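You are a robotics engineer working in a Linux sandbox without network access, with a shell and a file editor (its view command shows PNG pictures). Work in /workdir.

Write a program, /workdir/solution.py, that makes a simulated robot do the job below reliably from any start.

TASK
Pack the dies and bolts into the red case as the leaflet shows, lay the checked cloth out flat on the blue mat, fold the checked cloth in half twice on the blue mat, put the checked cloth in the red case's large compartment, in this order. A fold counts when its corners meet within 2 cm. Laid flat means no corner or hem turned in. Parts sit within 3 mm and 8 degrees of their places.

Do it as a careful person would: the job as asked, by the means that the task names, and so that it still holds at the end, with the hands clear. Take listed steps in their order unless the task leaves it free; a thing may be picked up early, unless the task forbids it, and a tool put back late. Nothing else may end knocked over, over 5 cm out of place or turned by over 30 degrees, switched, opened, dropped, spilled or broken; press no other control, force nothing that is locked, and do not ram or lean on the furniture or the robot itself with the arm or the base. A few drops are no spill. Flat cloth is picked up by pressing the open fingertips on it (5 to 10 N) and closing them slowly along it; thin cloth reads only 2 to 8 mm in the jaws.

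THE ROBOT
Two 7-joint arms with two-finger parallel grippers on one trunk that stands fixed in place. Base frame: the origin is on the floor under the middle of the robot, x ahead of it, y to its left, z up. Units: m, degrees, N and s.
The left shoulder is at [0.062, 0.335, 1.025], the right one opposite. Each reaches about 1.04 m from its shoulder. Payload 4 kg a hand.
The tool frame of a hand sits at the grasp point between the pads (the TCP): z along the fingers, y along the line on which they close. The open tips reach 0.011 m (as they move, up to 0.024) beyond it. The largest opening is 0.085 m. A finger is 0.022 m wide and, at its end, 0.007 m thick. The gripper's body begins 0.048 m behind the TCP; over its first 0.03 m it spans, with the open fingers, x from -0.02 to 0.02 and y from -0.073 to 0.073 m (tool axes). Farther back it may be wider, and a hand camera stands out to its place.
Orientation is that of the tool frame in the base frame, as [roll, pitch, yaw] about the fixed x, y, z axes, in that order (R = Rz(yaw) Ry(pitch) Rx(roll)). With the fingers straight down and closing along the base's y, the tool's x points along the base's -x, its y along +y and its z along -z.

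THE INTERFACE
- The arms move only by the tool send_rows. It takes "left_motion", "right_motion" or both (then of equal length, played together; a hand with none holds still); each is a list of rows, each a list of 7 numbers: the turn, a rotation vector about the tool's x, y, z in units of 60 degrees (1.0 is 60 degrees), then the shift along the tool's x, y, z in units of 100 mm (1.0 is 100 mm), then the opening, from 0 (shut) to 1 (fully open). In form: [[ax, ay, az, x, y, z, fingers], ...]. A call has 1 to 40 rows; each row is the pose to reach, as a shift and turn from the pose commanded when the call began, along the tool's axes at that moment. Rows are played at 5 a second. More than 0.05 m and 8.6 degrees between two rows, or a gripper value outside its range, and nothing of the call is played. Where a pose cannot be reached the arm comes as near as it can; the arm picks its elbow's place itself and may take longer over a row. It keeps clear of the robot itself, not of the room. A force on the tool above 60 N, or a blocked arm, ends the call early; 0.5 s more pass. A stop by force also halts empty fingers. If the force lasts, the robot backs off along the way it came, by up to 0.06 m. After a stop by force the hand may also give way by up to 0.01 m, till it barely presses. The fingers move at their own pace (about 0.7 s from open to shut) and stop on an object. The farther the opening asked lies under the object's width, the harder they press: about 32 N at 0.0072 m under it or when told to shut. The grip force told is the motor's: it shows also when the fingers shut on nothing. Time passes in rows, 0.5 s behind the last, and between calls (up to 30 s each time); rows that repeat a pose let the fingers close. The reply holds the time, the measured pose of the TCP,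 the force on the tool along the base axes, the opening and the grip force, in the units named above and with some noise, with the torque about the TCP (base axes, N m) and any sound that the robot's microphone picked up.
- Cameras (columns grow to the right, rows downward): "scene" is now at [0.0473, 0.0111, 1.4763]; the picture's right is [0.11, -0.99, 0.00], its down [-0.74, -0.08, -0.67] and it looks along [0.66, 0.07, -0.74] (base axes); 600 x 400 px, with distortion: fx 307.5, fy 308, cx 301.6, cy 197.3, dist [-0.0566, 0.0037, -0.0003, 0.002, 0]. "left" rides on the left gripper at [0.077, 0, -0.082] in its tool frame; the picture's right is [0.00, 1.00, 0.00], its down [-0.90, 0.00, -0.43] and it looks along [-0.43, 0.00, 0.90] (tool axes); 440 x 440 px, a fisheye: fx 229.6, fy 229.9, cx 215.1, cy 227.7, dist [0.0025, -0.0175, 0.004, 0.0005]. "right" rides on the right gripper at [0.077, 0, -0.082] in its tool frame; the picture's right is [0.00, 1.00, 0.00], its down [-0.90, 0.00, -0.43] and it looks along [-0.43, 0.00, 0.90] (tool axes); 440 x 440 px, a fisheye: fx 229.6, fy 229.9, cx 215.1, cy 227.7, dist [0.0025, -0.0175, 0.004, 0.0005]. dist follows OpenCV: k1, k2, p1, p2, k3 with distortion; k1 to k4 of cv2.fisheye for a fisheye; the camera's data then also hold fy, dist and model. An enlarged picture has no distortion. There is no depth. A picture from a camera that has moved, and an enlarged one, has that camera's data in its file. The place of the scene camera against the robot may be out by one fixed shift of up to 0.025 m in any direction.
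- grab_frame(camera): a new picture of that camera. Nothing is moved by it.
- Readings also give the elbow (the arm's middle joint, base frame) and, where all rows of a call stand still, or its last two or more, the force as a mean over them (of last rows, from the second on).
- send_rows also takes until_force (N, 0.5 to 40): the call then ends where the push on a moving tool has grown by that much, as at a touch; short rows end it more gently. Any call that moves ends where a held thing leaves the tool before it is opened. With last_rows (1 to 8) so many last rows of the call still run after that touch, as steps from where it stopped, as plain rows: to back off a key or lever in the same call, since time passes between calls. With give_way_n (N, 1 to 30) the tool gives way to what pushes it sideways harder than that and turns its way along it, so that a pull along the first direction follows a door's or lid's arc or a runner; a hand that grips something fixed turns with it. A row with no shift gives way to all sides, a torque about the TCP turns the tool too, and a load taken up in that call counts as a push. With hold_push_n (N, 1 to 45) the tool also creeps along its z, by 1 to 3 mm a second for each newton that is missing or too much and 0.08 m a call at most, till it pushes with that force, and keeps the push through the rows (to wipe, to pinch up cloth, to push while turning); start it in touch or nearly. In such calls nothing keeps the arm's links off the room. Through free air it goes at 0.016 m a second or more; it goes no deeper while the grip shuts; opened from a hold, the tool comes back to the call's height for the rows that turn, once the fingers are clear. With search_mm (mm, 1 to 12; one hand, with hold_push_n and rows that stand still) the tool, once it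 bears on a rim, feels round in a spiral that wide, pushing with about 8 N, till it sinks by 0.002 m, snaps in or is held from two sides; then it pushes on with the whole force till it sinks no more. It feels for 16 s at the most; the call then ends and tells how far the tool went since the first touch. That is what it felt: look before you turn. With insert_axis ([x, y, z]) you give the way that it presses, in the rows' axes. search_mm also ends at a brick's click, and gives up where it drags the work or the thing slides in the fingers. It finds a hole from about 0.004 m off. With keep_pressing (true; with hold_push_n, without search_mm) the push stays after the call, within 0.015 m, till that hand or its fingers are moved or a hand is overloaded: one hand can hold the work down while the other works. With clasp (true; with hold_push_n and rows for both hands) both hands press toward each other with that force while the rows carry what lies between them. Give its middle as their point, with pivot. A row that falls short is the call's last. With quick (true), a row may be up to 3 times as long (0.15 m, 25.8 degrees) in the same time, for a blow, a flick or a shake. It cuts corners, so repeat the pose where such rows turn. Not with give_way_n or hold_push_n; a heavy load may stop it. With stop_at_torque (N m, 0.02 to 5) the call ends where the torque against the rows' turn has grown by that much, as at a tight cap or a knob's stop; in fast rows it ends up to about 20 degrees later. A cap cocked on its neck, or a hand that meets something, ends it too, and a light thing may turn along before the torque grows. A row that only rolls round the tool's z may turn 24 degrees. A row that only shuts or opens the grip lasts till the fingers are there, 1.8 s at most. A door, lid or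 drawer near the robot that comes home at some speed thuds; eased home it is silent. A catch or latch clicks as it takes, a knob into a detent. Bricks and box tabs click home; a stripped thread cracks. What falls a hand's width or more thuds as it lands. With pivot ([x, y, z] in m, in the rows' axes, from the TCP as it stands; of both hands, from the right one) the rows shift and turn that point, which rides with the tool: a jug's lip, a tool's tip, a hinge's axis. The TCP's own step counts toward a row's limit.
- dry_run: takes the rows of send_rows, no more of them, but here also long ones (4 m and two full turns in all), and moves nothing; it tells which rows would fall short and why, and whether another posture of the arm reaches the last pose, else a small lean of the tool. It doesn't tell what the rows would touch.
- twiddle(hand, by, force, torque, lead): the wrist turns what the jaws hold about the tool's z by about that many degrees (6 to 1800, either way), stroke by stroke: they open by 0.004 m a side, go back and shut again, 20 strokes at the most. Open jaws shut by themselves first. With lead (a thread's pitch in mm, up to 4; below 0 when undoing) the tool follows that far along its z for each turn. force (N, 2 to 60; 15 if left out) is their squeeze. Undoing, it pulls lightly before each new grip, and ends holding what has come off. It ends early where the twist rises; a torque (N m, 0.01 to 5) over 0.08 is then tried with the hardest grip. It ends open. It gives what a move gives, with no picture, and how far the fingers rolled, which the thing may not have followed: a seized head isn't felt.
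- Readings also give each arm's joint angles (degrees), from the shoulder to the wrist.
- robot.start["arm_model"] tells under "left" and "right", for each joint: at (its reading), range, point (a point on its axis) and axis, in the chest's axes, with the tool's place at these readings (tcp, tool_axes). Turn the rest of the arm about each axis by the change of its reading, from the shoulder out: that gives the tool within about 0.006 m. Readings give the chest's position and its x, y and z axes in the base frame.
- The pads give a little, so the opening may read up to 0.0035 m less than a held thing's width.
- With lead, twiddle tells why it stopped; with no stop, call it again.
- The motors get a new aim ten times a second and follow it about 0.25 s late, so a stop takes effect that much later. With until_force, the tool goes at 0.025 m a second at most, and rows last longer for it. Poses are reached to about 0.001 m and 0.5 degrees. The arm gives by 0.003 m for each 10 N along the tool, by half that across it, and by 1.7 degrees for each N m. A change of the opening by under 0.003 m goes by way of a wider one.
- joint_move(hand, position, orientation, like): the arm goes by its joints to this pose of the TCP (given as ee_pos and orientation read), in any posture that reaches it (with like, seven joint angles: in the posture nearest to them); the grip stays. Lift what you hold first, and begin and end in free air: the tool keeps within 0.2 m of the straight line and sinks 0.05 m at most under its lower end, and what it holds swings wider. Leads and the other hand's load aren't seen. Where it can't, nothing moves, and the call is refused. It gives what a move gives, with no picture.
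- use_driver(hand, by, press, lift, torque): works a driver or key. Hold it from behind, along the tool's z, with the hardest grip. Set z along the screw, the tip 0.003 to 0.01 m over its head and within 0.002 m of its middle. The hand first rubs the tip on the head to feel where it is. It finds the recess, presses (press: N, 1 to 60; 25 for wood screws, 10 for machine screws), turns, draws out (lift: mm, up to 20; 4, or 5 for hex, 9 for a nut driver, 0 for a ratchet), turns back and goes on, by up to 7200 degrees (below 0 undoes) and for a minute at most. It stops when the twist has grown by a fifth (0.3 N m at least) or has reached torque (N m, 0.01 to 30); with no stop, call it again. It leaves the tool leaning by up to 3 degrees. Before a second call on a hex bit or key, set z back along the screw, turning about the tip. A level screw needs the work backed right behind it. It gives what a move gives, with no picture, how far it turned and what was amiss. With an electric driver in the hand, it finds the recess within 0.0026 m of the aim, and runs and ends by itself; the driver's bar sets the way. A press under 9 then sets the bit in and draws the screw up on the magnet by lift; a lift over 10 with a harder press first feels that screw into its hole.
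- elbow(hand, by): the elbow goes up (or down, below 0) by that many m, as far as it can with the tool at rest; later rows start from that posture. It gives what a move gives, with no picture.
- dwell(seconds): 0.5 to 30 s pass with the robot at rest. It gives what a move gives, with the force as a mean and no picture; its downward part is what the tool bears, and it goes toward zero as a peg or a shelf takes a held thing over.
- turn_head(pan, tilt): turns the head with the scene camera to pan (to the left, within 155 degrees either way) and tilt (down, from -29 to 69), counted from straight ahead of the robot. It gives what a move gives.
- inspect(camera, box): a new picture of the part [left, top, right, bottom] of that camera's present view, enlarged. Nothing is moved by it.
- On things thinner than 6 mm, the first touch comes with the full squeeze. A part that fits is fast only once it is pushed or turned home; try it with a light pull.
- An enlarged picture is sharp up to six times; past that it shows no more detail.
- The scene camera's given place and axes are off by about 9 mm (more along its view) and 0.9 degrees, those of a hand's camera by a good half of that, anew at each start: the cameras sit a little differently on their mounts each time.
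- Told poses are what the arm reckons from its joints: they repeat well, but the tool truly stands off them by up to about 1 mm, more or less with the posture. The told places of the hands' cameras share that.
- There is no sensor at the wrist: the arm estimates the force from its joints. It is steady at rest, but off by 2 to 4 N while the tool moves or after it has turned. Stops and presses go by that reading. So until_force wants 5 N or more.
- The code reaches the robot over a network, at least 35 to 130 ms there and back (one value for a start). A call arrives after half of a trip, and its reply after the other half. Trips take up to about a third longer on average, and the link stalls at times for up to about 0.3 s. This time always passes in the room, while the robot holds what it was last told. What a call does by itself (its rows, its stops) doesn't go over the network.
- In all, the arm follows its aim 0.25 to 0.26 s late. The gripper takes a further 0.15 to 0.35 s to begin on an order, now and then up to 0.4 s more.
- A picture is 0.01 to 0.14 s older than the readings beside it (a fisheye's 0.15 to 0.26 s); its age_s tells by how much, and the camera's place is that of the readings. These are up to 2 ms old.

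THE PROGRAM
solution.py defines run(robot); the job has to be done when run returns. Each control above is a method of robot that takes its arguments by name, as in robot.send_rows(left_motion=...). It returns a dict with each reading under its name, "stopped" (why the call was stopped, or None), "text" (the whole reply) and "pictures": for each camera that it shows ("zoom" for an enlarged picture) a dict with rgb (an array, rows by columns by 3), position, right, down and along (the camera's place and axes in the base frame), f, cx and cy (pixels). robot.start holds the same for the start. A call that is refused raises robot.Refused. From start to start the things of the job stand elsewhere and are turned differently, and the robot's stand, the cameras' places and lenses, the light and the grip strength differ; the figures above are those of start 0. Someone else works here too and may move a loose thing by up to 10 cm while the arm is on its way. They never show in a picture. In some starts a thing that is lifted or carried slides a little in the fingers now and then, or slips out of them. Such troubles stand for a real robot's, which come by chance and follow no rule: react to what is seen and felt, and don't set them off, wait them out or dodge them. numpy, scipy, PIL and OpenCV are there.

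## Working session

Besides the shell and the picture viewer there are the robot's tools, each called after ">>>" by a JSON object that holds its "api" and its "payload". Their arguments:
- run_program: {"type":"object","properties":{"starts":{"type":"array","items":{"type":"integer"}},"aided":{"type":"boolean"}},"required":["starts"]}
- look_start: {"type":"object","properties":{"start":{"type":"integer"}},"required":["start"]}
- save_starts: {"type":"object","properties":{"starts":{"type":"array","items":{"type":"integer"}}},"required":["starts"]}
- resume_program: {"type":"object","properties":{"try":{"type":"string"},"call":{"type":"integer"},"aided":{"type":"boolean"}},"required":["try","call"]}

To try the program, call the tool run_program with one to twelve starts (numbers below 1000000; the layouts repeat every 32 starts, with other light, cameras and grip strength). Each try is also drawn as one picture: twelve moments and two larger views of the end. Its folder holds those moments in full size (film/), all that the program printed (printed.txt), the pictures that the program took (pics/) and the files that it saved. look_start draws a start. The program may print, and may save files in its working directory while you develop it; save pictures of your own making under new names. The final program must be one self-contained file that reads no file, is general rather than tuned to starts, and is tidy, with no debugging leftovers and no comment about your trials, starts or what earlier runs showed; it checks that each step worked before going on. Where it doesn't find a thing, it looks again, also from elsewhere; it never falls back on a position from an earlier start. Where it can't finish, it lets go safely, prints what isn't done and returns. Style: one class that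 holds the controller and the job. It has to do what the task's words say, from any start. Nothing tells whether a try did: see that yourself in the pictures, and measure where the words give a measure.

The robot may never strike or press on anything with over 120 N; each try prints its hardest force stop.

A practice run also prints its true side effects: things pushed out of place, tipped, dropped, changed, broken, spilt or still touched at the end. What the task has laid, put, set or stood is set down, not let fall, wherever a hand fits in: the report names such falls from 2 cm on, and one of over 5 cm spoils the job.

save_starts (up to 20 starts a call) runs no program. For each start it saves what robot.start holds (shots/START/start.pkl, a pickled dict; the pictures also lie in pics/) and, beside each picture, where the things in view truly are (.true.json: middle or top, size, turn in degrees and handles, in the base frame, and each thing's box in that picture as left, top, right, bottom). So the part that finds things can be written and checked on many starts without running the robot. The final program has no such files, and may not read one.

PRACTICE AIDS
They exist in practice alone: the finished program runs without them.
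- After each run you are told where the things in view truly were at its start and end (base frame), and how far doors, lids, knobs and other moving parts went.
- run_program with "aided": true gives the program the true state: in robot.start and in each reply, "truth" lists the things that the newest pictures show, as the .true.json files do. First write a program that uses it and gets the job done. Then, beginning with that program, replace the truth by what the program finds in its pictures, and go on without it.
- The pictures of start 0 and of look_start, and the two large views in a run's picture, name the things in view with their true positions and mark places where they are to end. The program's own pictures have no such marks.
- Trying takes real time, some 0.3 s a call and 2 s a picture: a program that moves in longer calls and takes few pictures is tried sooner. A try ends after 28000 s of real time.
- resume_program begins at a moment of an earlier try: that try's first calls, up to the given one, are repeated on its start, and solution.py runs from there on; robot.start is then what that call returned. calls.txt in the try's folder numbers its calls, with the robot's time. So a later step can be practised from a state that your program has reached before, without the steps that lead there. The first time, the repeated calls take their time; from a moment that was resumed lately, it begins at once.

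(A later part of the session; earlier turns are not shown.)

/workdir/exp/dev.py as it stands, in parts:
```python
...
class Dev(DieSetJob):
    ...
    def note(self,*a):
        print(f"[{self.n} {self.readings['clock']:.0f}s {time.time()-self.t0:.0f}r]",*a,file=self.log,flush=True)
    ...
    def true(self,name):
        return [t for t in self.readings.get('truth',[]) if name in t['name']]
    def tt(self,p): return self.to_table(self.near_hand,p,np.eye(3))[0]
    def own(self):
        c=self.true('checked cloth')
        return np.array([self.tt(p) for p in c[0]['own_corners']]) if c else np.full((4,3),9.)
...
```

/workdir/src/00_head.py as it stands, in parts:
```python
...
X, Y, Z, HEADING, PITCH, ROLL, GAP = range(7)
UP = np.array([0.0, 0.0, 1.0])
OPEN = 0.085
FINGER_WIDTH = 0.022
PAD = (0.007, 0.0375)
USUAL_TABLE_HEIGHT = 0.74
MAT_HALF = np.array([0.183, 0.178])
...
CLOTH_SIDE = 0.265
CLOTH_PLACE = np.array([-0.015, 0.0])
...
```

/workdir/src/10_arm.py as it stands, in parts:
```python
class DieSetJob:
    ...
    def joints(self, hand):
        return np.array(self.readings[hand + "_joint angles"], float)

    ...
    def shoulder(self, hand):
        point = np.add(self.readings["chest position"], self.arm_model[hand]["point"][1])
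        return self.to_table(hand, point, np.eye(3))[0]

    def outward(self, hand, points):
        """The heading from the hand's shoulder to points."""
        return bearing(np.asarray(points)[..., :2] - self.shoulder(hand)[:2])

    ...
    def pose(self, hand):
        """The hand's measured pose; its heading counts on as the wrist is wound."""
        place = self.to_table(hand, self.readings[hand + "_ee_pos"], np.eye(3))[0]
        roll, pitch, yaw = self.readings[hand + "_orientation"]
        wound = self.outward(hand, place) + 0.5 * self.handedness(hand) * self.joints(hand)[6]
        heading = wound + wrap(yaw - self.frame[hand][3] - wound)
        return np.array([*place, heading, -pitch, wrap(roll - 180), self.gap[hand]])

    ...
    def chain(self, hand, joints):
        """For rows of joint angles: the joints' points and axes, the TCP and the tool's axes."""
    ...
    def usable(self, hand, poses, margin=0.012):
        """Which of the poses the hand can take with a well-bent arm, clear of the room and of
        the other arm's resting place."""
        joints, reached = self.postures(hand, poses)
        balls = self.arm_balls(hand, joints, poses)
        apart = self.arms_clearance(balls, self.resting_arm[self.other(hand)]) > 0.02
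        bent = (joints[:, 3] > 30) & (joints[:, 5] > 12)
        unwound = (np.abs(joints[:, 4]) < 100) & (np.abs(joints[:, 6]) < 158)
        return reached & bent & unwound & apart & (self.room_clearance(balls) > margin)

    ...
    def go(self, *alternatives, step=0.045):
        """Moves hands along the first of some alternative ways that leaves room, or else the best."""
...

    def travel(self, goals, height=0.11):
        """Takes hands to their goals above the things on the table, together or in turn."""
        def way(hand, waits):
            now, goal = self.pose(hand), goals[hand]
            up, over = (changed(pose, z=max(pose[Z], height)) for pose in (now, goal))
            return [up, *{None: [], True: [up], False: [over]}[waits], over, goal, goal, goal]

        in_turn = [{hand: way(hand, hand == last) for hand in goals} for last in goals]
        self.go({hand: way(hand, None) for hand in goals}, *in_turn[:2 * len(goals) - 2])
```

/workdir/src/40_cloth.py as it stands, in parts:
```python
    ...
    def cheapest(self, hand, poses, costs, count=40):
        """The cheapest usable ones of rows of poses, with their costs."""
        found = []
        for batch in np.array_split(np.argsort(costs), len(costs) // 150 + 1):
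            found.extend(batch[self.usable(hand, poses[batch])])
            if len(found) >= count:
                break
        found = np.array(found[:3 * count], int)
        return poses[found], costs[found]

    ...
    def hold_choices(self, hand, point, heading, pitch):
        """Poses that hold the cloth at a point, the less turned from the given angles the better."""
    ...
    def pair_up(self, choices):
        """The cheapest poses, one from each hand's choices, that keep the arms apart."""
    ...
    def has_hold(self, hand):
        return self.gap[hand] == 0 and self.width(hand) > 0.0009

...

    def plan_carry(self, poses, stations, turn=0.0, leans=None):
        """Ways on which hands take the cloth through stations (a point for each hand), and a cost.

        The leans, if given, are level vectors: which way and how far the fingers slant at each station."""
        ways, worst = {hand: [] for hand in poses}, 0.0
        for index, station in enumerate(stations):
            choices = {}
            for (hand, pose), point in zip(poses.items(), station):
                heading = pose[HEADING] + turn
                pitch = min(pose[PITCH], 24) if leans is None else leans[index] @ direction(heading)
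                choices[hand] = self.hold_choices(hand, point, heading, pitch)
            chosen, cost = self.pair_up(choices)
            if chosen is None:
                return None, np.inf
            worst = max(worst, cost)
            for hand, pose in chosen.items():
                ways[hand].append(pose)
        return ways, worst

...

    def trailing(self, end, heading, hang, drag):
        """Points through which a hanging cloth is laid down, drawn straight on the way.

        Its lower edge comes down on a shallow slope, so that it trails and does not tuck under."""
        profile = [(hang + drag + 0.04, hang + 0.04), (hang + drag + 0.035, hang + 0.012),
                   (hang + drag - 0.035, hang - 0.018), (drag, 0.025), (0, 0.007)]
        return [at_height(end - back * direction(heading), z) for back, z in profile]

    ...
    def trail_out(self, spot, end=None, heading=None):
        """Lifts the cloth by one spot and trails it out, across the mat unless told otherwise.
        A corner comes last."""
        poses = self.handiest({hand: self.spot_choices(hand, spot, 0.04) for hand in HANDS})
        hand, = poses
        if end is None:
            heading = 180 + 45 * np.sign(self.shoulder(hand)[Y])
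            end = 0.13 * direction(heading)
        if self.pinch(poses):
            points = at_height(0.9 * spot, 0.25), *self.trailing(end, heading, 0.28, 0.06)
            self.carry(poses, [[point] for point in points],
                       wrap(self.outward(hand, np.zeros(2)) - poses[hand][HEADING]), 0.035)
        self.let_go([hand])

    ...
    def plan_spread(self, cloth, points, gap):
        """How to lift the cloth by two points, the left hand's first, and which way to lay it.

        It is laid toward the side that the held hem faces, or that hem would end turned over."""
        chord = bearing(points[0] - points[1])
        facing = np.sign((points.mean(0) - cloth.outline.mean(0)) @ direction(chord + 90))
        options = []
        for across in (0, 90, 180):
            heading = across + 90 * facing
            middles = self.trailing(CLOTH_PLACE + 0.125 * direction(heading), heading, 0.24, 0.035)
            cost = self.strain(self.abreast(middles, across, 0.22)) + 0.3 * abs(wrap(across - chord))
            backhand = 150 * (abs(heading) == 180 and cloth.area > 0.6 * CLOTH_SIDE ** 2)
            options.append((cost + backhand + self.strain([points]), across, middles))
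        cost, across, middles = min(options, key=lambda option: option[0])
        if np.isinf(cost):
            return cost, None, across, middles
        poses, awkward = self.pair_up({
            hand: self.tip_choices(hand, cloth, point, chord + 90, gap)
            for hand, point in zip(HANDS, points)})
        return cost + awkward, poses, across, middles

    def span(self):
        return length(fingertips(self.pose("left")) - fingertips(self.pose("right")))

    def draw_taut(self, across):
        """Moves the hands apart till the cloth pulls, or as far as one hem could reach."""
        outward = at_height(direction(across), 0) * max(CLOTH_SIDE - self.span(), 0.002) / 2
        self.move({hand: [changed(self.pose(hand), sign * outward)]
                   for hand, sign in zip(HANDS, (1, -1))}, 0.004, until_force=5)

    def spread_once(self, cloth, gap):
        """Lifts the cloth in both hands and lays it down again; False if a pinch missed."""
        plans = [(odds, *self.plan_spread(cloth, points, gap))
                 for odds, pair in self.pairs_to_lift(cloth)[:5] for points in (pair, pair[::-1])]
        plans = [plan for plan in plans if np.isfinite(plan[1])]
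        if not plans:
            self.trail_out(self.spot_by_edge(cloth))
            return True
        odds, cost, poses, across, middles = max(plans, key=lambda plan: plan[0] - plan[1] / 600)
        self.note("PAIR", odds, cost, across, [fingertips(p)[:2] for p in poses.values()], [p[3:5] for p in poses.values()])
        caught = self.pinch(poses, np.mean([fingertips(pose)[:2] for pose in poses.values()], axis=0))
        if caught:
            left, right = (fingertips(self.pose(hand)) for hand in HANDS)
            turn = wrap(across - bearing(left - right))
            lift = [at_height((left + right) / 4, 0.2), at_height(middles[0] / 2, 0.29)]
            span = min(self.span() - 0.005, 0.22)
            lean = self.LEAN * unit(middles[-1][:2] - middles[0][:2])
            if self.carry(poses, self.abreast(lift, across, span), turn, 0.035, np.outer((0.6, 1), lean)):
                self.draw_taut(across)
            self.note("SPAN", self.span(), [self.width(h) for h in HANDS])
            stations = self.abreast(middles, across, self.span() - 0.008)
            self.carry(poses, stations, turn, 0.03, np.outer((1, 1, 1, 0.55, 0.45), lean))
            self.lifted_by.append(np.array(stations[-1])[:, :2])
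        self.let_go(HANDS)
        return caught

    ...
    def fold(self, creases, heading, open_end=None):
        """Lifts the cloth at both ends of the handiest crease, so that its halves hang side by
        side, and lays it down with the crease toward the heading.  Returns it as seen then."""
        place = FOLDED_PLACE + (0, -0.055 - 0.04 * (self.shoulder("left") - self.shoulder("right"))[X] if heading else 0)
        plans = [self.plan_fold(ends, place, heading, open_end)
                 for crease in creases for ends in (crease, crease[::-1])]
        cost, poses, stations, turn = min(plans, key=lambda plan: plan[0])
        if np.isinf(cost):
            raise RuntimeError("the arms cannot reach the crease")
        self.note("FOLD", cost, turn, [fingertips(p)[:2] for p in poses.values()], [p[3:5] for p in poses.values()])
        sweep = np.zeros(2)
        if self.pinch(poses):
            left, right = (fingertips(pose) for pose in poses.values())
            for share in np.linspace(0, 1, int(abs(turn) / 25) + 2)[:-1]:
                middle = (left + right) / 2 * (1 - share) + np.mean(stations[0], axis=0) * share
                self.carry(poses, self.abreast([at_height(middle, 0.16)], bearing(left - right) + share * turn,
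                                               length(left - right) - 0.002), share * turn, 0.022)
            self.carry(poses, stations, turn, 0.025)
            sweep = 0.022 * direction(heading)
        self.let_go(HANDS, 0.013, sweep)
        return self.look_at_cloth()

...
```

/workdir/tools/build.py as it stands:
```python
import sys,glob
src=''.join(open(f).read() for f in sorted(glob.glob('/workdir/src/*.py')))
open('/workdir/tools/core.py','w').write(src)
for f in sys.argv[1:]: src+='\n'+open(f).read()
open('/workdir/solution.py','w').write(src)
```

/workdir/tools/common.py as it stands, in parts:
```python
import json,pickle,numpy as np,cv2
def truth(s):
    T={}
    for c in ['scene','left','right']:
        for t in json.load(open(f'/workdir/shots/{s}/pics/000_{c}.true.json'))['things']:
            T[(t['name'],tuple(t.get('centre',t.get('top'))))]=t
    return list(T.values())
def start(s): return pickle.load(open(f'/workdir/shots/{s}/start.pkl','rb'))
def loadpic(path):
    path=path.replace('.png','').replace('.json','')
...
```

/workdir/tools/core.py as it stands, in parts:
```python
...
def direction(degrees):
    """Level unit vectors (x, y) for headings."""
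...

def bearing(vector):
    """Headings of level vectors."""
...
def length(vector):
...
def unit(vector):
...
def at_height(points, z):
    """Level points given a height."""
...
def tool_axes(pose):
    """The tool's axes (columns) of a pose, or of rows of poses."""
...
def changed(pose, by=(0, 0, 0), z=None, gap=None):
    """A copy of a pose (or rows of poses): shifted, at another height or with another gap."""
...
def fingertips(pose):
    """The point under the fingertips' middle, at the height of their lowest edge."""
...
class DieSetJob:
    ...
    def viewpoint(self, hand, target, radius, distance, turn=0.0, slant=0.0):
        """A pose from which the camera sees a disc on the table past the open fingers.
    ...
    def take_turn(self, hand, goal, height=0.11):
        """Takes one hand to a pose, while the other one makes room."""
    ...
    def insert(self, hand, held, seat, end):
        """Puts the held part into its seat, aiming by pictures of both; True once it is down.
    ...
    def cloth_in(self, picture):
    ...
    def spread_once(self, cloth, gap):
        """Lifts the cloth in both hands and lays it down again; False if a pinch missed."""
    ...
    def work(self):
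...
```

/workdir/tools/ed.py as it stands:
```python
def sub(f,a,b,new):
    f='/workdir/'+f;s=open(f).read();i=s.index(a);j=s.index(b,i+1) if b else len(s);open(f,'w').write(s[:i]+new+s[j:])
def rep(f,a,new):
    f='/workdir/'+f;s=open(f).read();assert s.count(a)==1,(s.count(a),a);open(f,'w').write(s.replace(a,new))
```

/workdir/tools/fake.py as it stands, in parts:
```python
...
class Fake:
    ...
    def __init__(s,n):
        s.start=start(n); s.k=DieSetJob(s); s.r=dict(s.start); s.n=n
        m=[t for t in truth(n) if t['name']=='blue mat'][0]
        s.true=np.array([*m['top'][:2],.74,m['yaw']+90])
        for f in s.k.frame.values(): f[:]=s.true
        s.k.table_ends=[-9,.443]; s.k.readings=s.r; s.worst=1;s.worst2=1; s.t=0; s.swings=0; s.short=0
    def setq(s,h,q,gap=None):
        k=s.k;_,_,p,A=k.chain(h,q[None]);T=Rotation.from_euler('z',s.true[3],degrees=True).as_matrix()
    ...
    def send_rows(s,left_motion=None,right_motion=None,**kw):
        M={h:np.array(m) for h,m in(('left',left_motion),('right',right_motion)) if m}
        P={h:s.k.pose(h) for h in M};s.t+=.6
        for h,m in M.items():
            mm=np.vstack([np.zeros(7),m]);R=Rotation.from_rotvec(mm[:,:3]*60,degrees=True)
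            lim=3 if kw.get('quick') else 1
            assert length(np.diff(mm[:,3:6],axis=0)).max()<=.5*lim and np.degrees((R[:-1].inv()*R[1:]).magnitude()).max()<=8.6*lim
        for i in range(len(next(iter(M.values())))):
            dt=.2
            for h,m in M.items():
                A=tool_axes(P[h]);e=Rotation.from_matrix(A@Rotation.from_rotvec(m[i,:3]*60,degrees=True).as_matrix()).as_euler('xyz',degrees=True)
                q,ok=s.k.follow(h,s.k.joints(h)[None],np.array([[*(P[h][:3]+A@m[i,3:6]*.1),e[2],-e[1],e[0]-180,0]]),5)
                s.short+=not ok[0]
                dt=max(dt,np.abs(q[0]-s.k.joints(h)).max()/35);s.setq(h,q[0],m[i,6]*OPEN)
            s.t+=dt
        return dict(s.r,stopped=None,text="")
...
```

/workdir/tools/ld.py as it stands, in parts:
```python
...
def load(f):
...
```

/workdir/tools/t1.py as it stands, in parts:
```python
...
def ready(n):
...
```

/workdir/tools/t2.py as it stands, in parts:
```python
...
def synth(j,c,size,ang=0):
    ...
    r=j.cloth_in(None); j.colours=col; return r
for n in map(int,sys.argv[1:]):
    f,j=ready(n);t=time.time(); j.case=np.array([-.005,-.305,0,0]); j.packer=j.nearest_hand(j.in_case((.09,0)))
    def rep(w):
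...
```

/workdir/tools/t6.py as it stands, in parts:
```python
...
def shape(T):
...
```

```bash
cd /workdir/tools && python3 - <<'E'
from ed import *
rep('tools/fake.py',"                s.short+=not ok[0]\n","                s.short+=not ok[0]\n                if not ok[0]: s.bad.append((h,i,q[0].round(),s.k.pose(h).round(2)))\n")
rep('tools/fake.py',"s.short=0\n","s.short=0; s.bad=[]\n")
rep('tools/t2.py',"for n in map(int,sys.argv[1:]):","for n in map(int,sys.argv[1:] if __name__=='__main__' else []):")
E
cat > t20.py <<'E'
from t2 import *
import copy
n=int(sys.argv[1]); f,j=ready(n); r0=copy.deepcopy({k:v for k,v in f.r.items() if k.startswith(('left_','right_'))})
for k in range(int(sys.argv[2]),int(sys.argv[3])):
    rng=np.random.default_rng(k); f.r.update(copy.deepcopy(r0)); j.readings.update(f.r); f.worst=f.worst2=1; f.short=0; f.bad=[]; f.t=0; L=[]; j.note=lambda *a:L.append(a); j.lifted_by=[]; t=time.time()
    h=j.near_hand; j.take_turn(h,j.viewpoint(h,np.zeros(2),.17,.36,-j.outward(h,np.zeros(2))))
    big=k%2; c=synth(j,rng.uniform(-.025,.025,2)+(-.015,0),rng.uniform(.23,.26,2) if big else rng.uniform(.13,.2,2),rng.uniform(-10,10) if big else rng.uniform(0,90))
    if not big: i=rng.integers(4); c=c._replace(tips=[c.tips[i],c.tips[i-1]])
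    try: j.spread_once(c,.03)
    except RuntimeError as e: print(e)
    P=[a for a in L if a[0]=='PAIR']; C=[a for a in L if a[0]=='CARRY']
    print(n,k,P and '%d a%d %s'%(P[0][2],P[0][3],np.array(P[0][5]).round().astype(int).tolist()),[w[0] for w in C[-1][1:]],'room %.3f arms %.3f t %.0f short %d cpu %.0f'%(f.worst,f.worst2,f.t,f.short,time.time()-t),*f.bad[:1],flush=True)
E
(python3 t20.py 1 0 12 >/tmp/o1 2>&1) & (python3 t20.py 3 0 12 > /tmp/o2 2>&1); wait; cat /tmp/o1 /tmp/o2 | sed 's/array//g; s/  */ /g' | cut -c1-260
```

```text
1 0 251 a0 [[-17, -12], [-2, 48]] [[-82, 24, 0], [-67, -12, 48]] room 0.023 arms -0.011 t 35 short 0 cpu 4
1 1 153 a0 [[-4, -12], [-4, 18]] [[-89, 12, 0], [-89, -24, 24]] room 0.044 arms 0.048 t 30 short 14 cpu 3 ('right', 1, ([ 64., 82., -3., 4., 7., 82., -34.]), ([-0.12, -0.05, 0.06, -9.52, 15.2 , 1.6 , 0. ]))
1 2 172 a0 [[-36, -12], [-21, 30]] [[-86, 12, 0], [-71, -12, 24]] room 0.044 arms 0.019 t 31 short 15 cpu 3 ('right', 1, ([ 69., 80., 5., 9., 9., 73., -53.]), ([ -0.11, -0.02, 0.06, -24.83, 25.85, 2.77, 0. ]))
1 3 143 a0 [[-8, -12], [-8, 12]] [[-89, 12, 0], [-89, -24, 24]] room 0.044 arms 0.030 t 35 short 36 cpu 3 ('right', 2, ([ 61., 82., -4., -1., 3., 92., -42.]), ([ -0.16, -0.07, 0.07, -19.56, 6.86, 3.43, 0. ]))
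1 4 263 a0 [[55, -12], [55, 42]] [[83, -24, 0], [83, 60, -12]] room 0.044 arms 0.002 t 28 short 0 cpu 5
1 5 158 a0 [[-9, -12], [-9, 24]] [[-89, 12, 0], [-89, -24, 24]] room 0.044 arms 0.038 t 30 short 15 cpu 3 ('right', 2, ([ 66., 79., 1., 8., 6., 79., -46.]), ([ -0.12, -0.04, 0.07, -19.76, 17.6 , 3.2 , 0. ]))
1 6 179 a0 [[-1, -12], [-1, 36]] [[-88, 12, 0], [-88, -24, 24]] room 0.044 arms 0.002 t 38 short 33 cpu 4 ('right', 4, ([ 65., 82., 3., 1., 4., 76., -44.]), ([ -0.08, -0.03, 0.08, -20.55, 22.67, 8. , 0. ]))
1 7 153 a0 [[-4, -12], [-4, 18]] [[-89, 12, 0], [-89, -24, 24]] room 0.044 arms 0.034 t 38 short 39 cpu 3 ('right', 1, ([ 64., 83., -3., 1., 7., 84., -34.]), ([-0.13, -0.05, 0.06, -9.67, 15.2 , 1.6 , 0. ]))
1 8 173 a0 [[-12, -12], [3, 24]] [[-85, 12, 0], [-70, -12, 24]] room 0.044 arms -0.010 t 34 short 12 cpu 3 ('right', 1, ([ 66., 81., -5., 7., 9., 74., -28.]), ([-0.11, 0. , 0.06, -1.4 , 20.8 , 2.4 , 0. ]))
1 9 173 a0 [[4, -12], [4, 24]] [[-89, 12, 0], [-89, -24, 24]] room 0.044 arms 0.035 t 37 short 35 cpu 3 ('right', 3, ([ 60., 81., -2., 1., 4., 84., -34.]), ([ -0.11, -0.09, 0.08, -13.17, 15. , 4.5 , 0. ]))
1 10 275 a0 [[46, -12], [46, 36]] [[85, -24, 0], [85, 60, -12]] room 0.044 arms -0.004 t 28 short 0 cpu 4
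1 11 145 a0 [[-7, -12], [-7, 12]] [[-89, 12, 0], [-89, -24, 24]] room 0.044 arms 0.024 t 29 short 14 cpu 2 ('right', 0, ([ 63., 78., -3., 14., 7., 79., -32.]), ([-0.15, -0.06, 0.04, -7.22, 12. , 0. , 0. ]))
3 0 199 a180 [[298, 48], [73, -12]] [[322, 36, 0], [97, 24, 0]] room 0.042 arms -0.001 t 30 short 1 cpu 3 ('right', 25, ([-14., 57., -12., 14., 10., 110., 63.]), ([ 0.12, 0.09, 0.31, 97.19, 0. , -0. , 0. ]))
3 1 153 a180 [[-4, 18], [-4, -12]] [[89, -24, -24], [89, 24, 0]] room 0.050 arms 0.031 t 30 short 8 cpu 2 ('left', 3, ([ 53., 79., 9., 4., -11., 87., -27.]), ([-0.12, 0.1 , 0.08, 13.59, 10.13, -4.5 , 0. ]))
3 2 268 a180 [[-36, 24], [-36, -12]] [[-88, 36, 24], [-88, -24, 0]] room 0.050 arms 0.005 t 30 short 7 cpu 4 ('left', 2, ([61., 79., -3., 8., 3., 76., 32.]), ([ -0.1 , -0.01, 0.07, -44.68, 18. , 6. , 0. ]))
3 3 156 a180 [[-8, 12], [-8, -12]] [[90, -24, -24], [90, 24, 0]] room 0.049 arms 0.022 t 40 short 34 cpu 3 ('left', 1, ([ 56., 78., 7., 12., -7., 83., -15.]), ([-0.13, 0.08, 0.06, -1.48, 9.6 , -0.8 , 0. ]))
3 4 185 a180 [[370, 30], [55, -12]] [[395, 36, 0], [80, 12, 0]] room 0.037 arms -0.049 t 33 short 49 cpu 3 ('right', 4, ([ -6., 51., -7., 28., 13., 111., 40.]), ([ 0.04, 0.1 , 0.32, 80.02, -12. , -0. , 0. ]))
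3 5 176 a180 [[306, 30], [81, -12]] [[317, 36, 0], [92, 24, 0]] room 0.043 arms -0.072 t 27 short 39 cpu 3 ('right', 6, ([ 1., 57., -1., 18., 28., 111., 57.]), ([ 0.1 , 0.1 , 0.32, 91.82, -24. , -12. , 0. ]))
3 6 166 a180 [[-1, 24], [-1, -18]] [[87, -24, -24], [87, 12, 0]] room 0.044 arms 0.004 t 48 short 65 cpu 3 ('left', 1, ([ 60., 82., 10., 5., -7., 75., -22.]), ([-0.08, 0.03, 0.05, 3.81, 21.18, -2.12, 0. ]))
3 7 164 a180 [[296, 30], [86, -12]] [[302, 36, 0], [92, 24, 0]] room 0.026 arms 0.057 t 30 short 1 cpu 3 ('right', 11, ([-14., 57., -10., 14., 9., 110., 58.]), ([ 0.12, 0.09, 0.31, 91.55, 0. , -0. , 0. ]))
3 8 193 a180 [[-12, 30], [-12, -18]] [[87, -24, -24], [87, 0, -12]] room 0.044 arms -0.001 t 36 short 26 cpu 3 ('left', 6, ([ 55., 77., 9., 7., -15., 80., -32.]), ([ -0.1 , 0.06, 0.1 , 19.69, 12.95, -11.37, 0. ]))
3 9 145 a180 [[4, 18], [4, -12]] [[89, -24, -24], [89, 24, 0]] room 0.050 arms 0.038 t 31 short 9 cpu 3 ('left', 2, ([ 58., 81., 11., 3., -10., 86., -33.]), ([-0.12, 0.06, 0.07, 15.65, 12.4 , -3.2 , 0. ]))
3 10 179 a180 [[376, 36], [46, 12]] [[410, 24, -12], [80, 12, 0]] room 0.043 arms -0.001 t 35 short 21 cpu 3 ('right', 5, ([ -6., 51., -6., 26., 13., 112., 40.]), ([ 0.04, 0.1 , 0.32, 80.1 , -12. , -0. , 0. ]))
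3 11 162 a180 [[293, 30], [83, 12]] [[302, 48, 12], [92, 24, 0]] room 0.024 arms -0.078 t 31 short 39 cpu 3 ('right', 7, ([ 2., 57., 2., 17., 26., 111., 57.]), ([ 0.1 , 0.1 , 0.32, 91.84, -24. , -12. , 0. ]))
```

```bash
cd /workdir/tools && cat > /tmp/e4.py <<'E'
import sys; sys.path.insert(0,'/workdir/tools')
from ed import *
C='src/40_cloth.py'
rep(C,'''        """The cheapest usable ones of rows of poses, with their costs."""
        found = []''','''        """The cheapest usable ones of rows of poses, with their costs.  A stretched arm costs extra."""
        wrists = poses[:, :3] - WRIST_BACK * tool_axes(poses)[:, :, 2]
        costs = costs + 1000 * np.maximum(length(wrists - self.shoulder(hand)) - EASY_REACH, 0)
        found = []''')
rep('src/00_head.py','OPEN = 0.085\n','OPEN = 0.085\nWRIST_BACK = 0.312\nEASY_REACH = 0.68\n')
sub(C,'    def plan_carry(','    def trailing','''    def plan_carry(self, poses, stations, turns=0.0, leans=None):
        """Ways on which hands take the cloth through stations (a point for each hand), and a cost.

        At each station the hands are turned from the given poses, and may be given a lean: a level
        vector that tells which way the fingers slant, and how far."""
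        ways, worst = {hand: [] for hand in poses}, 0.0
        for index, (station, turn) in enumerate(zip(stations, np.broadcast_to(turns, len(stations)))):
            choices = {}
            for (hand, pose), point in zip(poses.items(), station):
                heading = pose[HEADING] + turn
                pitch = min(pose[PITCH], 24) if leans is None else leans[index] @ direction(heading)
                choices[hand] = self.hold_choices(hand, point, heading, pitch)
            chosen, cost = self.pair_up(choices)
            if chosen is None:
                return None, np.inf
            worst = max(worst, cost)
            for hand, pose in chosen.items():
                ways[hand].append(pose)
        return ways, worst

    def carry(self, poses, stations, turns=0.0, leans=None, step=0.028):
        """Takes the cloth, pinched in the given poses, through stations; True if it stays held."""
        ways, _ = self.plan_carry(poses, stations, turns, leans)
        if ways is None:
            raise RuntimeError("the arms cannot carry the cloth that way")
        self.note("CARRY", *[np.array(way)[:, 3:6].round().astype(int).tolist() for way in ways.values()])
        self.go(ways, step=step)
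        return all(self.has_hold(hand) for hand in poses)

    def abreast(self, middles, across, span):
        """Stations for both hands on either side of the middles, the left one toward `across`."""
        half = at_height(direction(across) * span / 2, 0)
        return np.stack([middles + half, middles - half], axis=1)

    def hoist(self, poses, over, goal, turn, span, lean=None):
        """Lifts the cloth in both hands over a spot, and turns it on the way to a goal."""
        left, right = (fingertips(pose) for pose in poses.values())
        shares = np.linspace(0, 1, int(abs(turn) / 25) + 2)
        middles = np.linspace(at_height(over, goal[Z]), goal, len(shares))
        stations = self.abreast(middles, bearing(left - right) + shares * turn, span)
        return self.carry(poses, stations, shares * turn, None if lean is None else [lean] * len(shares))

''')
rep(C,"        return [at_height(end - back * direction(heading), z) for back, z in profile]","        return np.array([at_height(end - back * direction(heading), z) for back, z in profile])")
rep(C,"poses[hand][HEADING]), 0.035)","poses[hand][HEADING]), step=0.035)")
sub(C,'            lift = [at_height((left + right) / 4, 0.2)','                self.draw_taut(across)','''            lean = self.LEAN * unit(middles[-1, :2] - middles[0, :2])
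            over = at_height(middles[[0, -1]].mean(0), 0.28)
            if self.hoist(poses, over, (over + middles[0]) / 2, turn, min(self.span() - 0.005, 0.22), lean):
''')
rep(C,'self.carry(poses, stations, turn, 0.03, np.outer','self.carry(poses, stations, turn, np.outer')
rep(C,'self.lifted_by.append(np.array(stations[-1])[:, :2])','self.lifted_by.append(stations[-1, :, :2])')
sub(C,'            for share in np.linspace(0, 1, int(abs(turn) / 25) + 2)[:-1]:','            sweep = 0.022','''            self.hoist(poses, (left + right) / 2, stations[0].mean(0), turn, length(left - right) - 0.002)
            self.carry(poses, stations, turn, step=0.025)
''')
rep(C,"middles = self.trailing(CLOTH_PLACE + 0.125 * direction(heading), heading, 0.24, 0.035)","place = CLOTH_PLACE - (0.015 * (across != 90), 0)\n            middles = self.trailing(place + 0.125 * direction(heading), heading, 0.24, 0.035)")
E
python3 /tmp/e4.py; cd /workdir; python3 tools/build.py; cd tools; python3 - <<'E'
from t1 import *
f,j=ready(0); P,A,t,_=j.chain('left',j.joints('left')[None]); print(length(P[0,5]-t[0]),length(P[0,3]-P[0,1]),length(P[0,5]-P[0,3]),j.arm_model['left']['range'])
E
(python3 t20.py 1 0 12 >/tmp/o1 2>&1) & (python3 t20.py 3 0 12 > /tmp/o2 2>&1); wait; cat /tmp/o1 /tmp/o2 | sed 's/array//g; s/  */ /g' | cut -c1-260
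```

```text
0.3095017246429682 0.4207637544999151 0.3144186680268953 [[-175.0, 175.0], [-126.0, 126.0], [-175.0, 175.0], [2.0, 145.0], [-175.0, 175.0], [-117.0, 117.0], [-175.0, 175.0]]
1 0 257 a0 [[-17, 12], [-2, 54]] [[-84, 24, 0], [-69, -24, 48]] room 0.022 arms -0.009 t 32 short 0 cpu 3
1 1 154 a0 [[-4, -12], [-4, 24]] [[-89, 12, 0], [-89, -24, 24]] room 0.044 arms 0.054 t 29 short 0 cpu 2
1 2 175 a0 [[-36, -12], [-21, 36]] [[-86, 12, 0], [-71, -24, 36]] room 0.044 arms 0.024 t 31 short 0 cpu 2
1 3 144 a0 [[-8, -12], [-8, 18]] [[-89, 12, 0], [-89, -24, 24]] room 0.044 arms 0.033 t 29 short 0 cpu 3
1 4 262 a0 [[55, -12], [55, 48]] [[83, -24, 0], [83, 60, -12]] room 0.042 arms 0.013 t 29 short 0 cpu 3
1 5 158 a0 [[-9, -12], [-9, 30]] [[-89, 12, 0], [-89, -24, 24]] room 0.044 arms 0.056 t 28 short 0 cpu 3
1 6 175 a0 [[-1, -12], [-1, 36]] [[-88, 12, 0], [-88, -24, 24]] room 0.022 arms -0.062 t 34 short 52 cpu 3 ('left', 5, ([ -5., 48., -11., 39., 25., 111., 45.]), ([ 0.02, -0.12, 0.31, -87.67, -24. , -0. , 0. ]))
1 7 154 a0 [[-4, -12], [-4, 24]] [[-89, 12, 0], [-89, -24, 24]] room 0.044 arms 0.042 t 30 short 0 cpu 3
1 8 169 a0 [[-12, -12], [-12, 36]] [[-86, 12, 0], [-86, -24, 24]] room 0.044 arms -0.000 t 34 short 23 cpu 3 ('left', 4, ([ -5., 47., -11., 40., 24., 111., 43.]), ([ 0.02, -0.12, 0.31, -86.37, -24. , -0. , 0. ]))
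1 9 172 a0 [[4, -12], [4, 24]] [[-89, 12, 0], [-89, -24, 24]] room 0.044 arms 0.049 t 29 short 0 cpu 4
1 10 275 a0 [[46, -12], [46, 42]] [[85, -24, 0], [85, 48, -24]] room 0.044 arms 0.006 t 29 short 0 cpu 4
1 11 146 a0 [[-7, -12], [-7, 18]] [[-89, 12, 0], [-89, -24, 24]] room 0.044 arms 0.042 t 30 short 0 cpu 4
3 0 204 a180 [[313, 42], [73, -12]] [[338, 24, 0], [98, -12, -24]] room 0.041 arms 0.012 t 32 short 10 cpu 3 ('right', 16, ([ -5., 55., -9., 21., 18., 111., 57.]), ([ 0.06, 0.12, 0.31, 97.9 , -12. , -0. , 0. ]))
3 1 155 a180 [[-4, 24], [-4, -12]] [[89, -24, -24], [89, 24, 0]] room 0.044 arms 0.070 t 30 short 0 cpu 3
3 2 268 a180 [[-36, 30], [-36, -12]] [[-88, 36, 24], [-88, -24, 0]] room 0.044 arms 0.008 t 31 short 0 cpu 3
3 3 157 a180 [[-8, 18], [-8, -12]] [[90, -24, -24], [90, 24, 0]] room 0.044 arms 0.051 t 32 short 0 cpu 3
3 4 188 a180 [[370, 36], [55, -12]] [[395, 36, 0], [80, 24, 0]] room 0.037 arms 0.010 t 30 short 0 cpu 2
3 5 177 a180 [[306, 36], [81, -12]] [[317, 36, 0], [92, 24, 0]] room 0.048 arms 0.041 t 27 short 0 cpu 2
3 6 162 a180 [[-1, 30], [-1, -12]] [[87, -24, -24], [87, 24, 0]] room 0.044 arms 0.005 t 34 short 0 cpu 4
3 7 155 a180 [[-4, 24], [-4, -12]] [[89, -24, -24], [89, 24, 0]] room 0.044 arms 0.052 t 32 short 0 cpu 4
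3 8 189 a180 [[-12, 30], [-12, -18]] [[87, -24, -24], [87, 24, 0]] room 0.044 arms 0.006 t 36 short 0 cpu 4
3 9 146 a180 [[4, 24], [4, -12]] [[89, -24, -24], [89, 24, 0]] room 0.044 arms 0.066 t 31 short 0 cpu 3
3 10 181 a180 [[376, 42], [46, -12]] [[408, 36, 0], [78, 24, 0]] room 0.043 arms 0.022 t 31 short 0 cpu 3
3 11 163 a180 [[293, 36], [83, -12]] [[301, 48, 12], [91, 24, 0]] room 0.022 arms 0.086 t 31 short 0 cpu 3
```

```bash
cd /workdir/tools && python3 - <<'E'
from ed import *
rep('src/10_arm.py','(joints[:, 3] > 30) & (joints[:, 5] > 12)','(joints[:, 3] > 30) & (joints[:, 5] > 12) & (joints[:, 5] < 104)')
E
cat > ../exp/w1.py <<'E'
class E(Dev):
    REAL=3300; CAP=1500
    def move_on(self,seen,seat):
        super().move_on(seen,seat)
        self.note('TRUE',[(self.tt(t['centre']).round(3).tolist(),t['tilt']) for t in self.true(seat.shape.name) if 'centre' in t])
    def flaws(self,c,size):
        f=super().flaws(c,size); self.note('flaw',f.round(4),sum(t.corner for t in c.tips),round(f.max(),4)); return f
    def is_stowed(self):
        r=super().is_stowed(); self.note('CLOTH',0,self.own().round(3).tolist(),(0,)); return r
def run(robot):
    s=E(robot); v=int(robot.start['pictures']['scene']['f']*10); s.LEAN=(24,54)[v%2]; s.note('VAR',s.LEAN)
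    try: s.work()
    except Exception: s.note(traceback.format_exc()); print('EXC')
E
cd /workdir; python3 tools/build.py exp/dev.py exp/w1.py; cd tools; (python3 t2.py 1 0 2>&1 | grep room >/tmp/o1 ) & (python3 t2.py 3 2>&1 | grep -v "CARRY\|PAIR\|SPAN\|SMOOTH"  > /tmp/o2; python3 t20.py 0 0 6 >>/tmp/o2 2>&1); wait; cat /tmp/o1 /tmp/o2 | sed 's/array//g; s/  */ /g' | cut -c1-160; python3 - <<'E'
from ld import *
for r,ns in (('030_start50',(309,314,319,327,338)),('030_start33',(250,255,260,269,274,279,290,295,300,311))):
    for n in ns:
        s,p=load(f'/workdir/runs/{r}/p{n}.pkl'); c=s.cloth_in(p); a=c.area/CLOTH_SIDE**2
        print(n,'%.3f'%a,s.true('checked cloth')[0]['lies_open'],(1000*s.flaws(c,(1,1) if a>.7 else (.5,1) if a>.4 else (.5,.5))).round(),sum(t.corner for t in c.tips),end='; ')
E
```

```text
1 start room 0.076 arms 0.101 t 43 swings 3 short 0 cpu 0.0
1 aside room 0.052 arms 0.469 t 58 swings 3 short 0 cpu 0.6
1 trail room 0.052 arms 0.431 t 73 swings 3 short 0 cpu 1.2
1 spread room 0.037 arms 0.005 t 102 swings 3 short 2 cpu 3.8
1 smooth room 0.052 arms 0.065 t 116 swings 3 short 2 cpu 4.6
1 smooth room 0.051 arms 0.044 t 129 swings 3 short 2 cpu 5.3
1 smooth room 0.126 arms 0.046 t 134 swings 3 short 2 cpu 5.7
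1 smooth room 0.052 arms 0.081 t 145 swings 3 short 2 cpu 6.3
1 fold room 0.041 arms 0.028 t 204 swings 3 short 2 cpu 11.0
1 stow room 0.051 arms 0.287 t 217 swings 3 short 2 cpu 11.3
1 end room 0.078 arms 0.296 t 227 swings 3 short 2 cpu 11.5
0 start room 0.049 arms 0.181 t 43 swings 2 short 0 cpu 0.0
0 aside room 0.025 arms 0.351 t 59 swings 2 short 0 cpu 0.6
0 trail room 0.052 arms 0.337 t 74 swings 2 short 0 cpu 1.1
0 spread room 0.053 arms 0.011 t 100 swings 2 short 0 cpu 3.3
0 smooth room 0.051 arms -0.019 t 114 swings 2 short 0 cpu 4.3
0 smooth room 0.053 arms 0.000 t 129 swings 3 short 0 cpu 5.3
0 smooth room 0.052 arms 0.006 t 142 swings 3 short 0 cpu 6.0
0 smooth room 0.054 arms 0.079 t 154 swings 3 short 0 cpu 6.6
0 fold room 0.043 arms 0.001 t 214 swings 3 short 0 cpu 11.3
0 stow room 0.051 arms 0.245 t 228 swings 3 short 0 cpu 11.6
0 end room 0.078 arms 0.547 t 236 swings 3 short 0 cpu 11.8
3 start room 0.078 arms 0.129 t 42 swings 2 short 0 cpu 0.0
3 aside room 0.052 arms 0.321 t 58 swings 2 short 0 cpu 0.5
3 trail room 0.052 arms 0.311 t 75 swings 2 short 0 cpu 1.3
3 spread room 0.044 arms 0.016 t 104 swings 2 short 0 cpu 4.2
3 smooth room 0.051 arms 0.023 t 118 swings 2 short 0 cpu 5.0
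3 smooth room 0.053 arms 0.016 t 132 swings 2 short 0 cpu 5.8
3 smooth room 0.078 arms 0.082 t 135 swings 2 short 0 cpu 6.3
3 smooth room 0.053 arms 0.079 t 146 swings 2 short 0 cpu 7.0
FOLD 100.5015137247175 -95.17232084548277 [([-0.117 , 0.0094]), ([0.117 , 0.0306])] [([ 5.1723, 24. ]), ([ 5.1723, 12. ])]
FOLD 54.82266939086637 -1.1800766330450188 [([-0.1203, -0.0011]), ([-0.0157, 0.0011])] [([ 1.1801, 30. ]), ([ 1.1801, -12. ])]
3 fold room 0.041 arms -0.000 t 207 swings 4 short 0 cpu 13.6
3 stow room 0.051 arms 0.342 t 220 swings 4 short 0 cpu 14.0
3 end room 0.078 arms 0.422 t 227 swings 4 short 0 cpu 14.2
0 0 171 a90 [[313, 42], [-17, 12]] [[324, 48, 0], [-6, 48, 0]] room 0.009 arms -0.017 t 30 short 0 cpu 2
0 1 122 a90 [[-4, 12], [-4, 18]] [[0, 48, 0], [0, 48, 0]] room 0.053 arms 0.046 t 32 short 0 cpu 2
0 2 147 a90 [[-36, 12], [-36, -12]] [[-1, 48, 0], [-1, 48, 0]] room 0.053 arms -0.003 t 29 short 0 cpu 2
0 3 115 a90 [[-8, 12], [-8, 12]] [[0, 48, 0], [0, 48, 0]] room 0.053 arms 0.030 t 33 short 0 cpu 2
0 4 196 a90 [[55, -18], [55, 30]] [[2, 48, 0], [2, 48, 0]] room 0.050 arms -0.011 t 33 short 0 cpu 3
0 5 138 a90 [[-9, 18], [-9, 24]] [[0, 48, 0], [0, 48, 0]] room 0.052 arms 0.018 t 33 short 0 cpu 2
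309 0.898 0.9 [14. 19.] 3; 314 0.952 0.94 [9. 8.] 4; 319 0.965 0.96 [5. 7.] 4; 327 0.493 0.5 [5. 3.] 2; 338 0.250 0.26 [5. 6.] 2; 250 0.929 0.93 [35.  9.] 4; 255 0.954 0.96 [22. 10.] 3; 260 0.965 0.97 [17. 11.] 4; 269 0.913 0.91 [24. 13.] 4; 274 0.961 0.97 [12.  7.] 4; 279 0.968 0.98 [8. 9.] 4; 290 0.934 0.94 [22.  9.] 4; 295 0.961 0.96 [12.  7.] 4; 300 0.975 0.98 [6. 5.] 4; 311 0.497 0.51 [ 6. 10.] 2; 
```

```bash
cd /workdir/tools && python3 - <<'E'
from ed import *
sub('src/10_arm.py','    def travel(self, goals','','''    def travel(self, goals, height=0.11):
        """Takes hands to their goals above the things on the table: together, in turn, or by way
        of their resting places."""
        def way(hand, manner):
            now, goal = self.pose(hand), goals[hand]
            up, over = (changed(pose, z=max(pose[Z], height)) for pose in (now, goal))
            between = {"straight": [], "first": [over], "last": [up], "round": [self.rest[hand]]}
            return [up, *between[manner], over, goal, goal, goal]

        manners = [("straight",) * 2, ("first", "last"), ("last", "first"), ("round",) * 2]
        self.go(*({hand: way(hand, manner) for hand, manner in zip(goals, both)}
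                  for both in manners[:len(goals) ** 2]))

''')
E
cd /workdir; python3 tools/build.py exp/dev.py exp/w1.py; cd tools; python3 t2.py 0 2>&1 | grep "room\|Error" | cut -c1-60
```

```text
0 start room 0.049 arms 0.181 t 43 swings 2 short 0 cpu 0.0
0 aside room 0.025 arms 0.351 t 59 swings 2 short 0 cpu 0.6
0 trail room 0.052 arms 0.337 t 74 swings 2 short 0 cpu 1.3
0 spread room 0.053 arms 0.011 t 100 swings 2 short 0 cpu 4.
0 smooth room 0.051 arms -0.015 t 115 swings 2 short 0 cpu 5
0 smooth room 0.053 arms 0.000 t 129 swings 3 short 0 cpu 6.
0 smooth room 0.052 arms 0.006 t 143 swings 3 short 0 cpu 7.
0 smooth room 0.054 arms 0.079 t 155 swings 3 short 0 cpu 8.
0 fold room 0.043 arms 0.001 t 215 swings 3 short 0 cpu 14.3
0 stow room 0.051 arms 0.245 t 229 swings 3 short 0 cpu 14.7
0 end room 0.078 arms 0.547 t 236 swings 3 short 0 cpu 14.8
```

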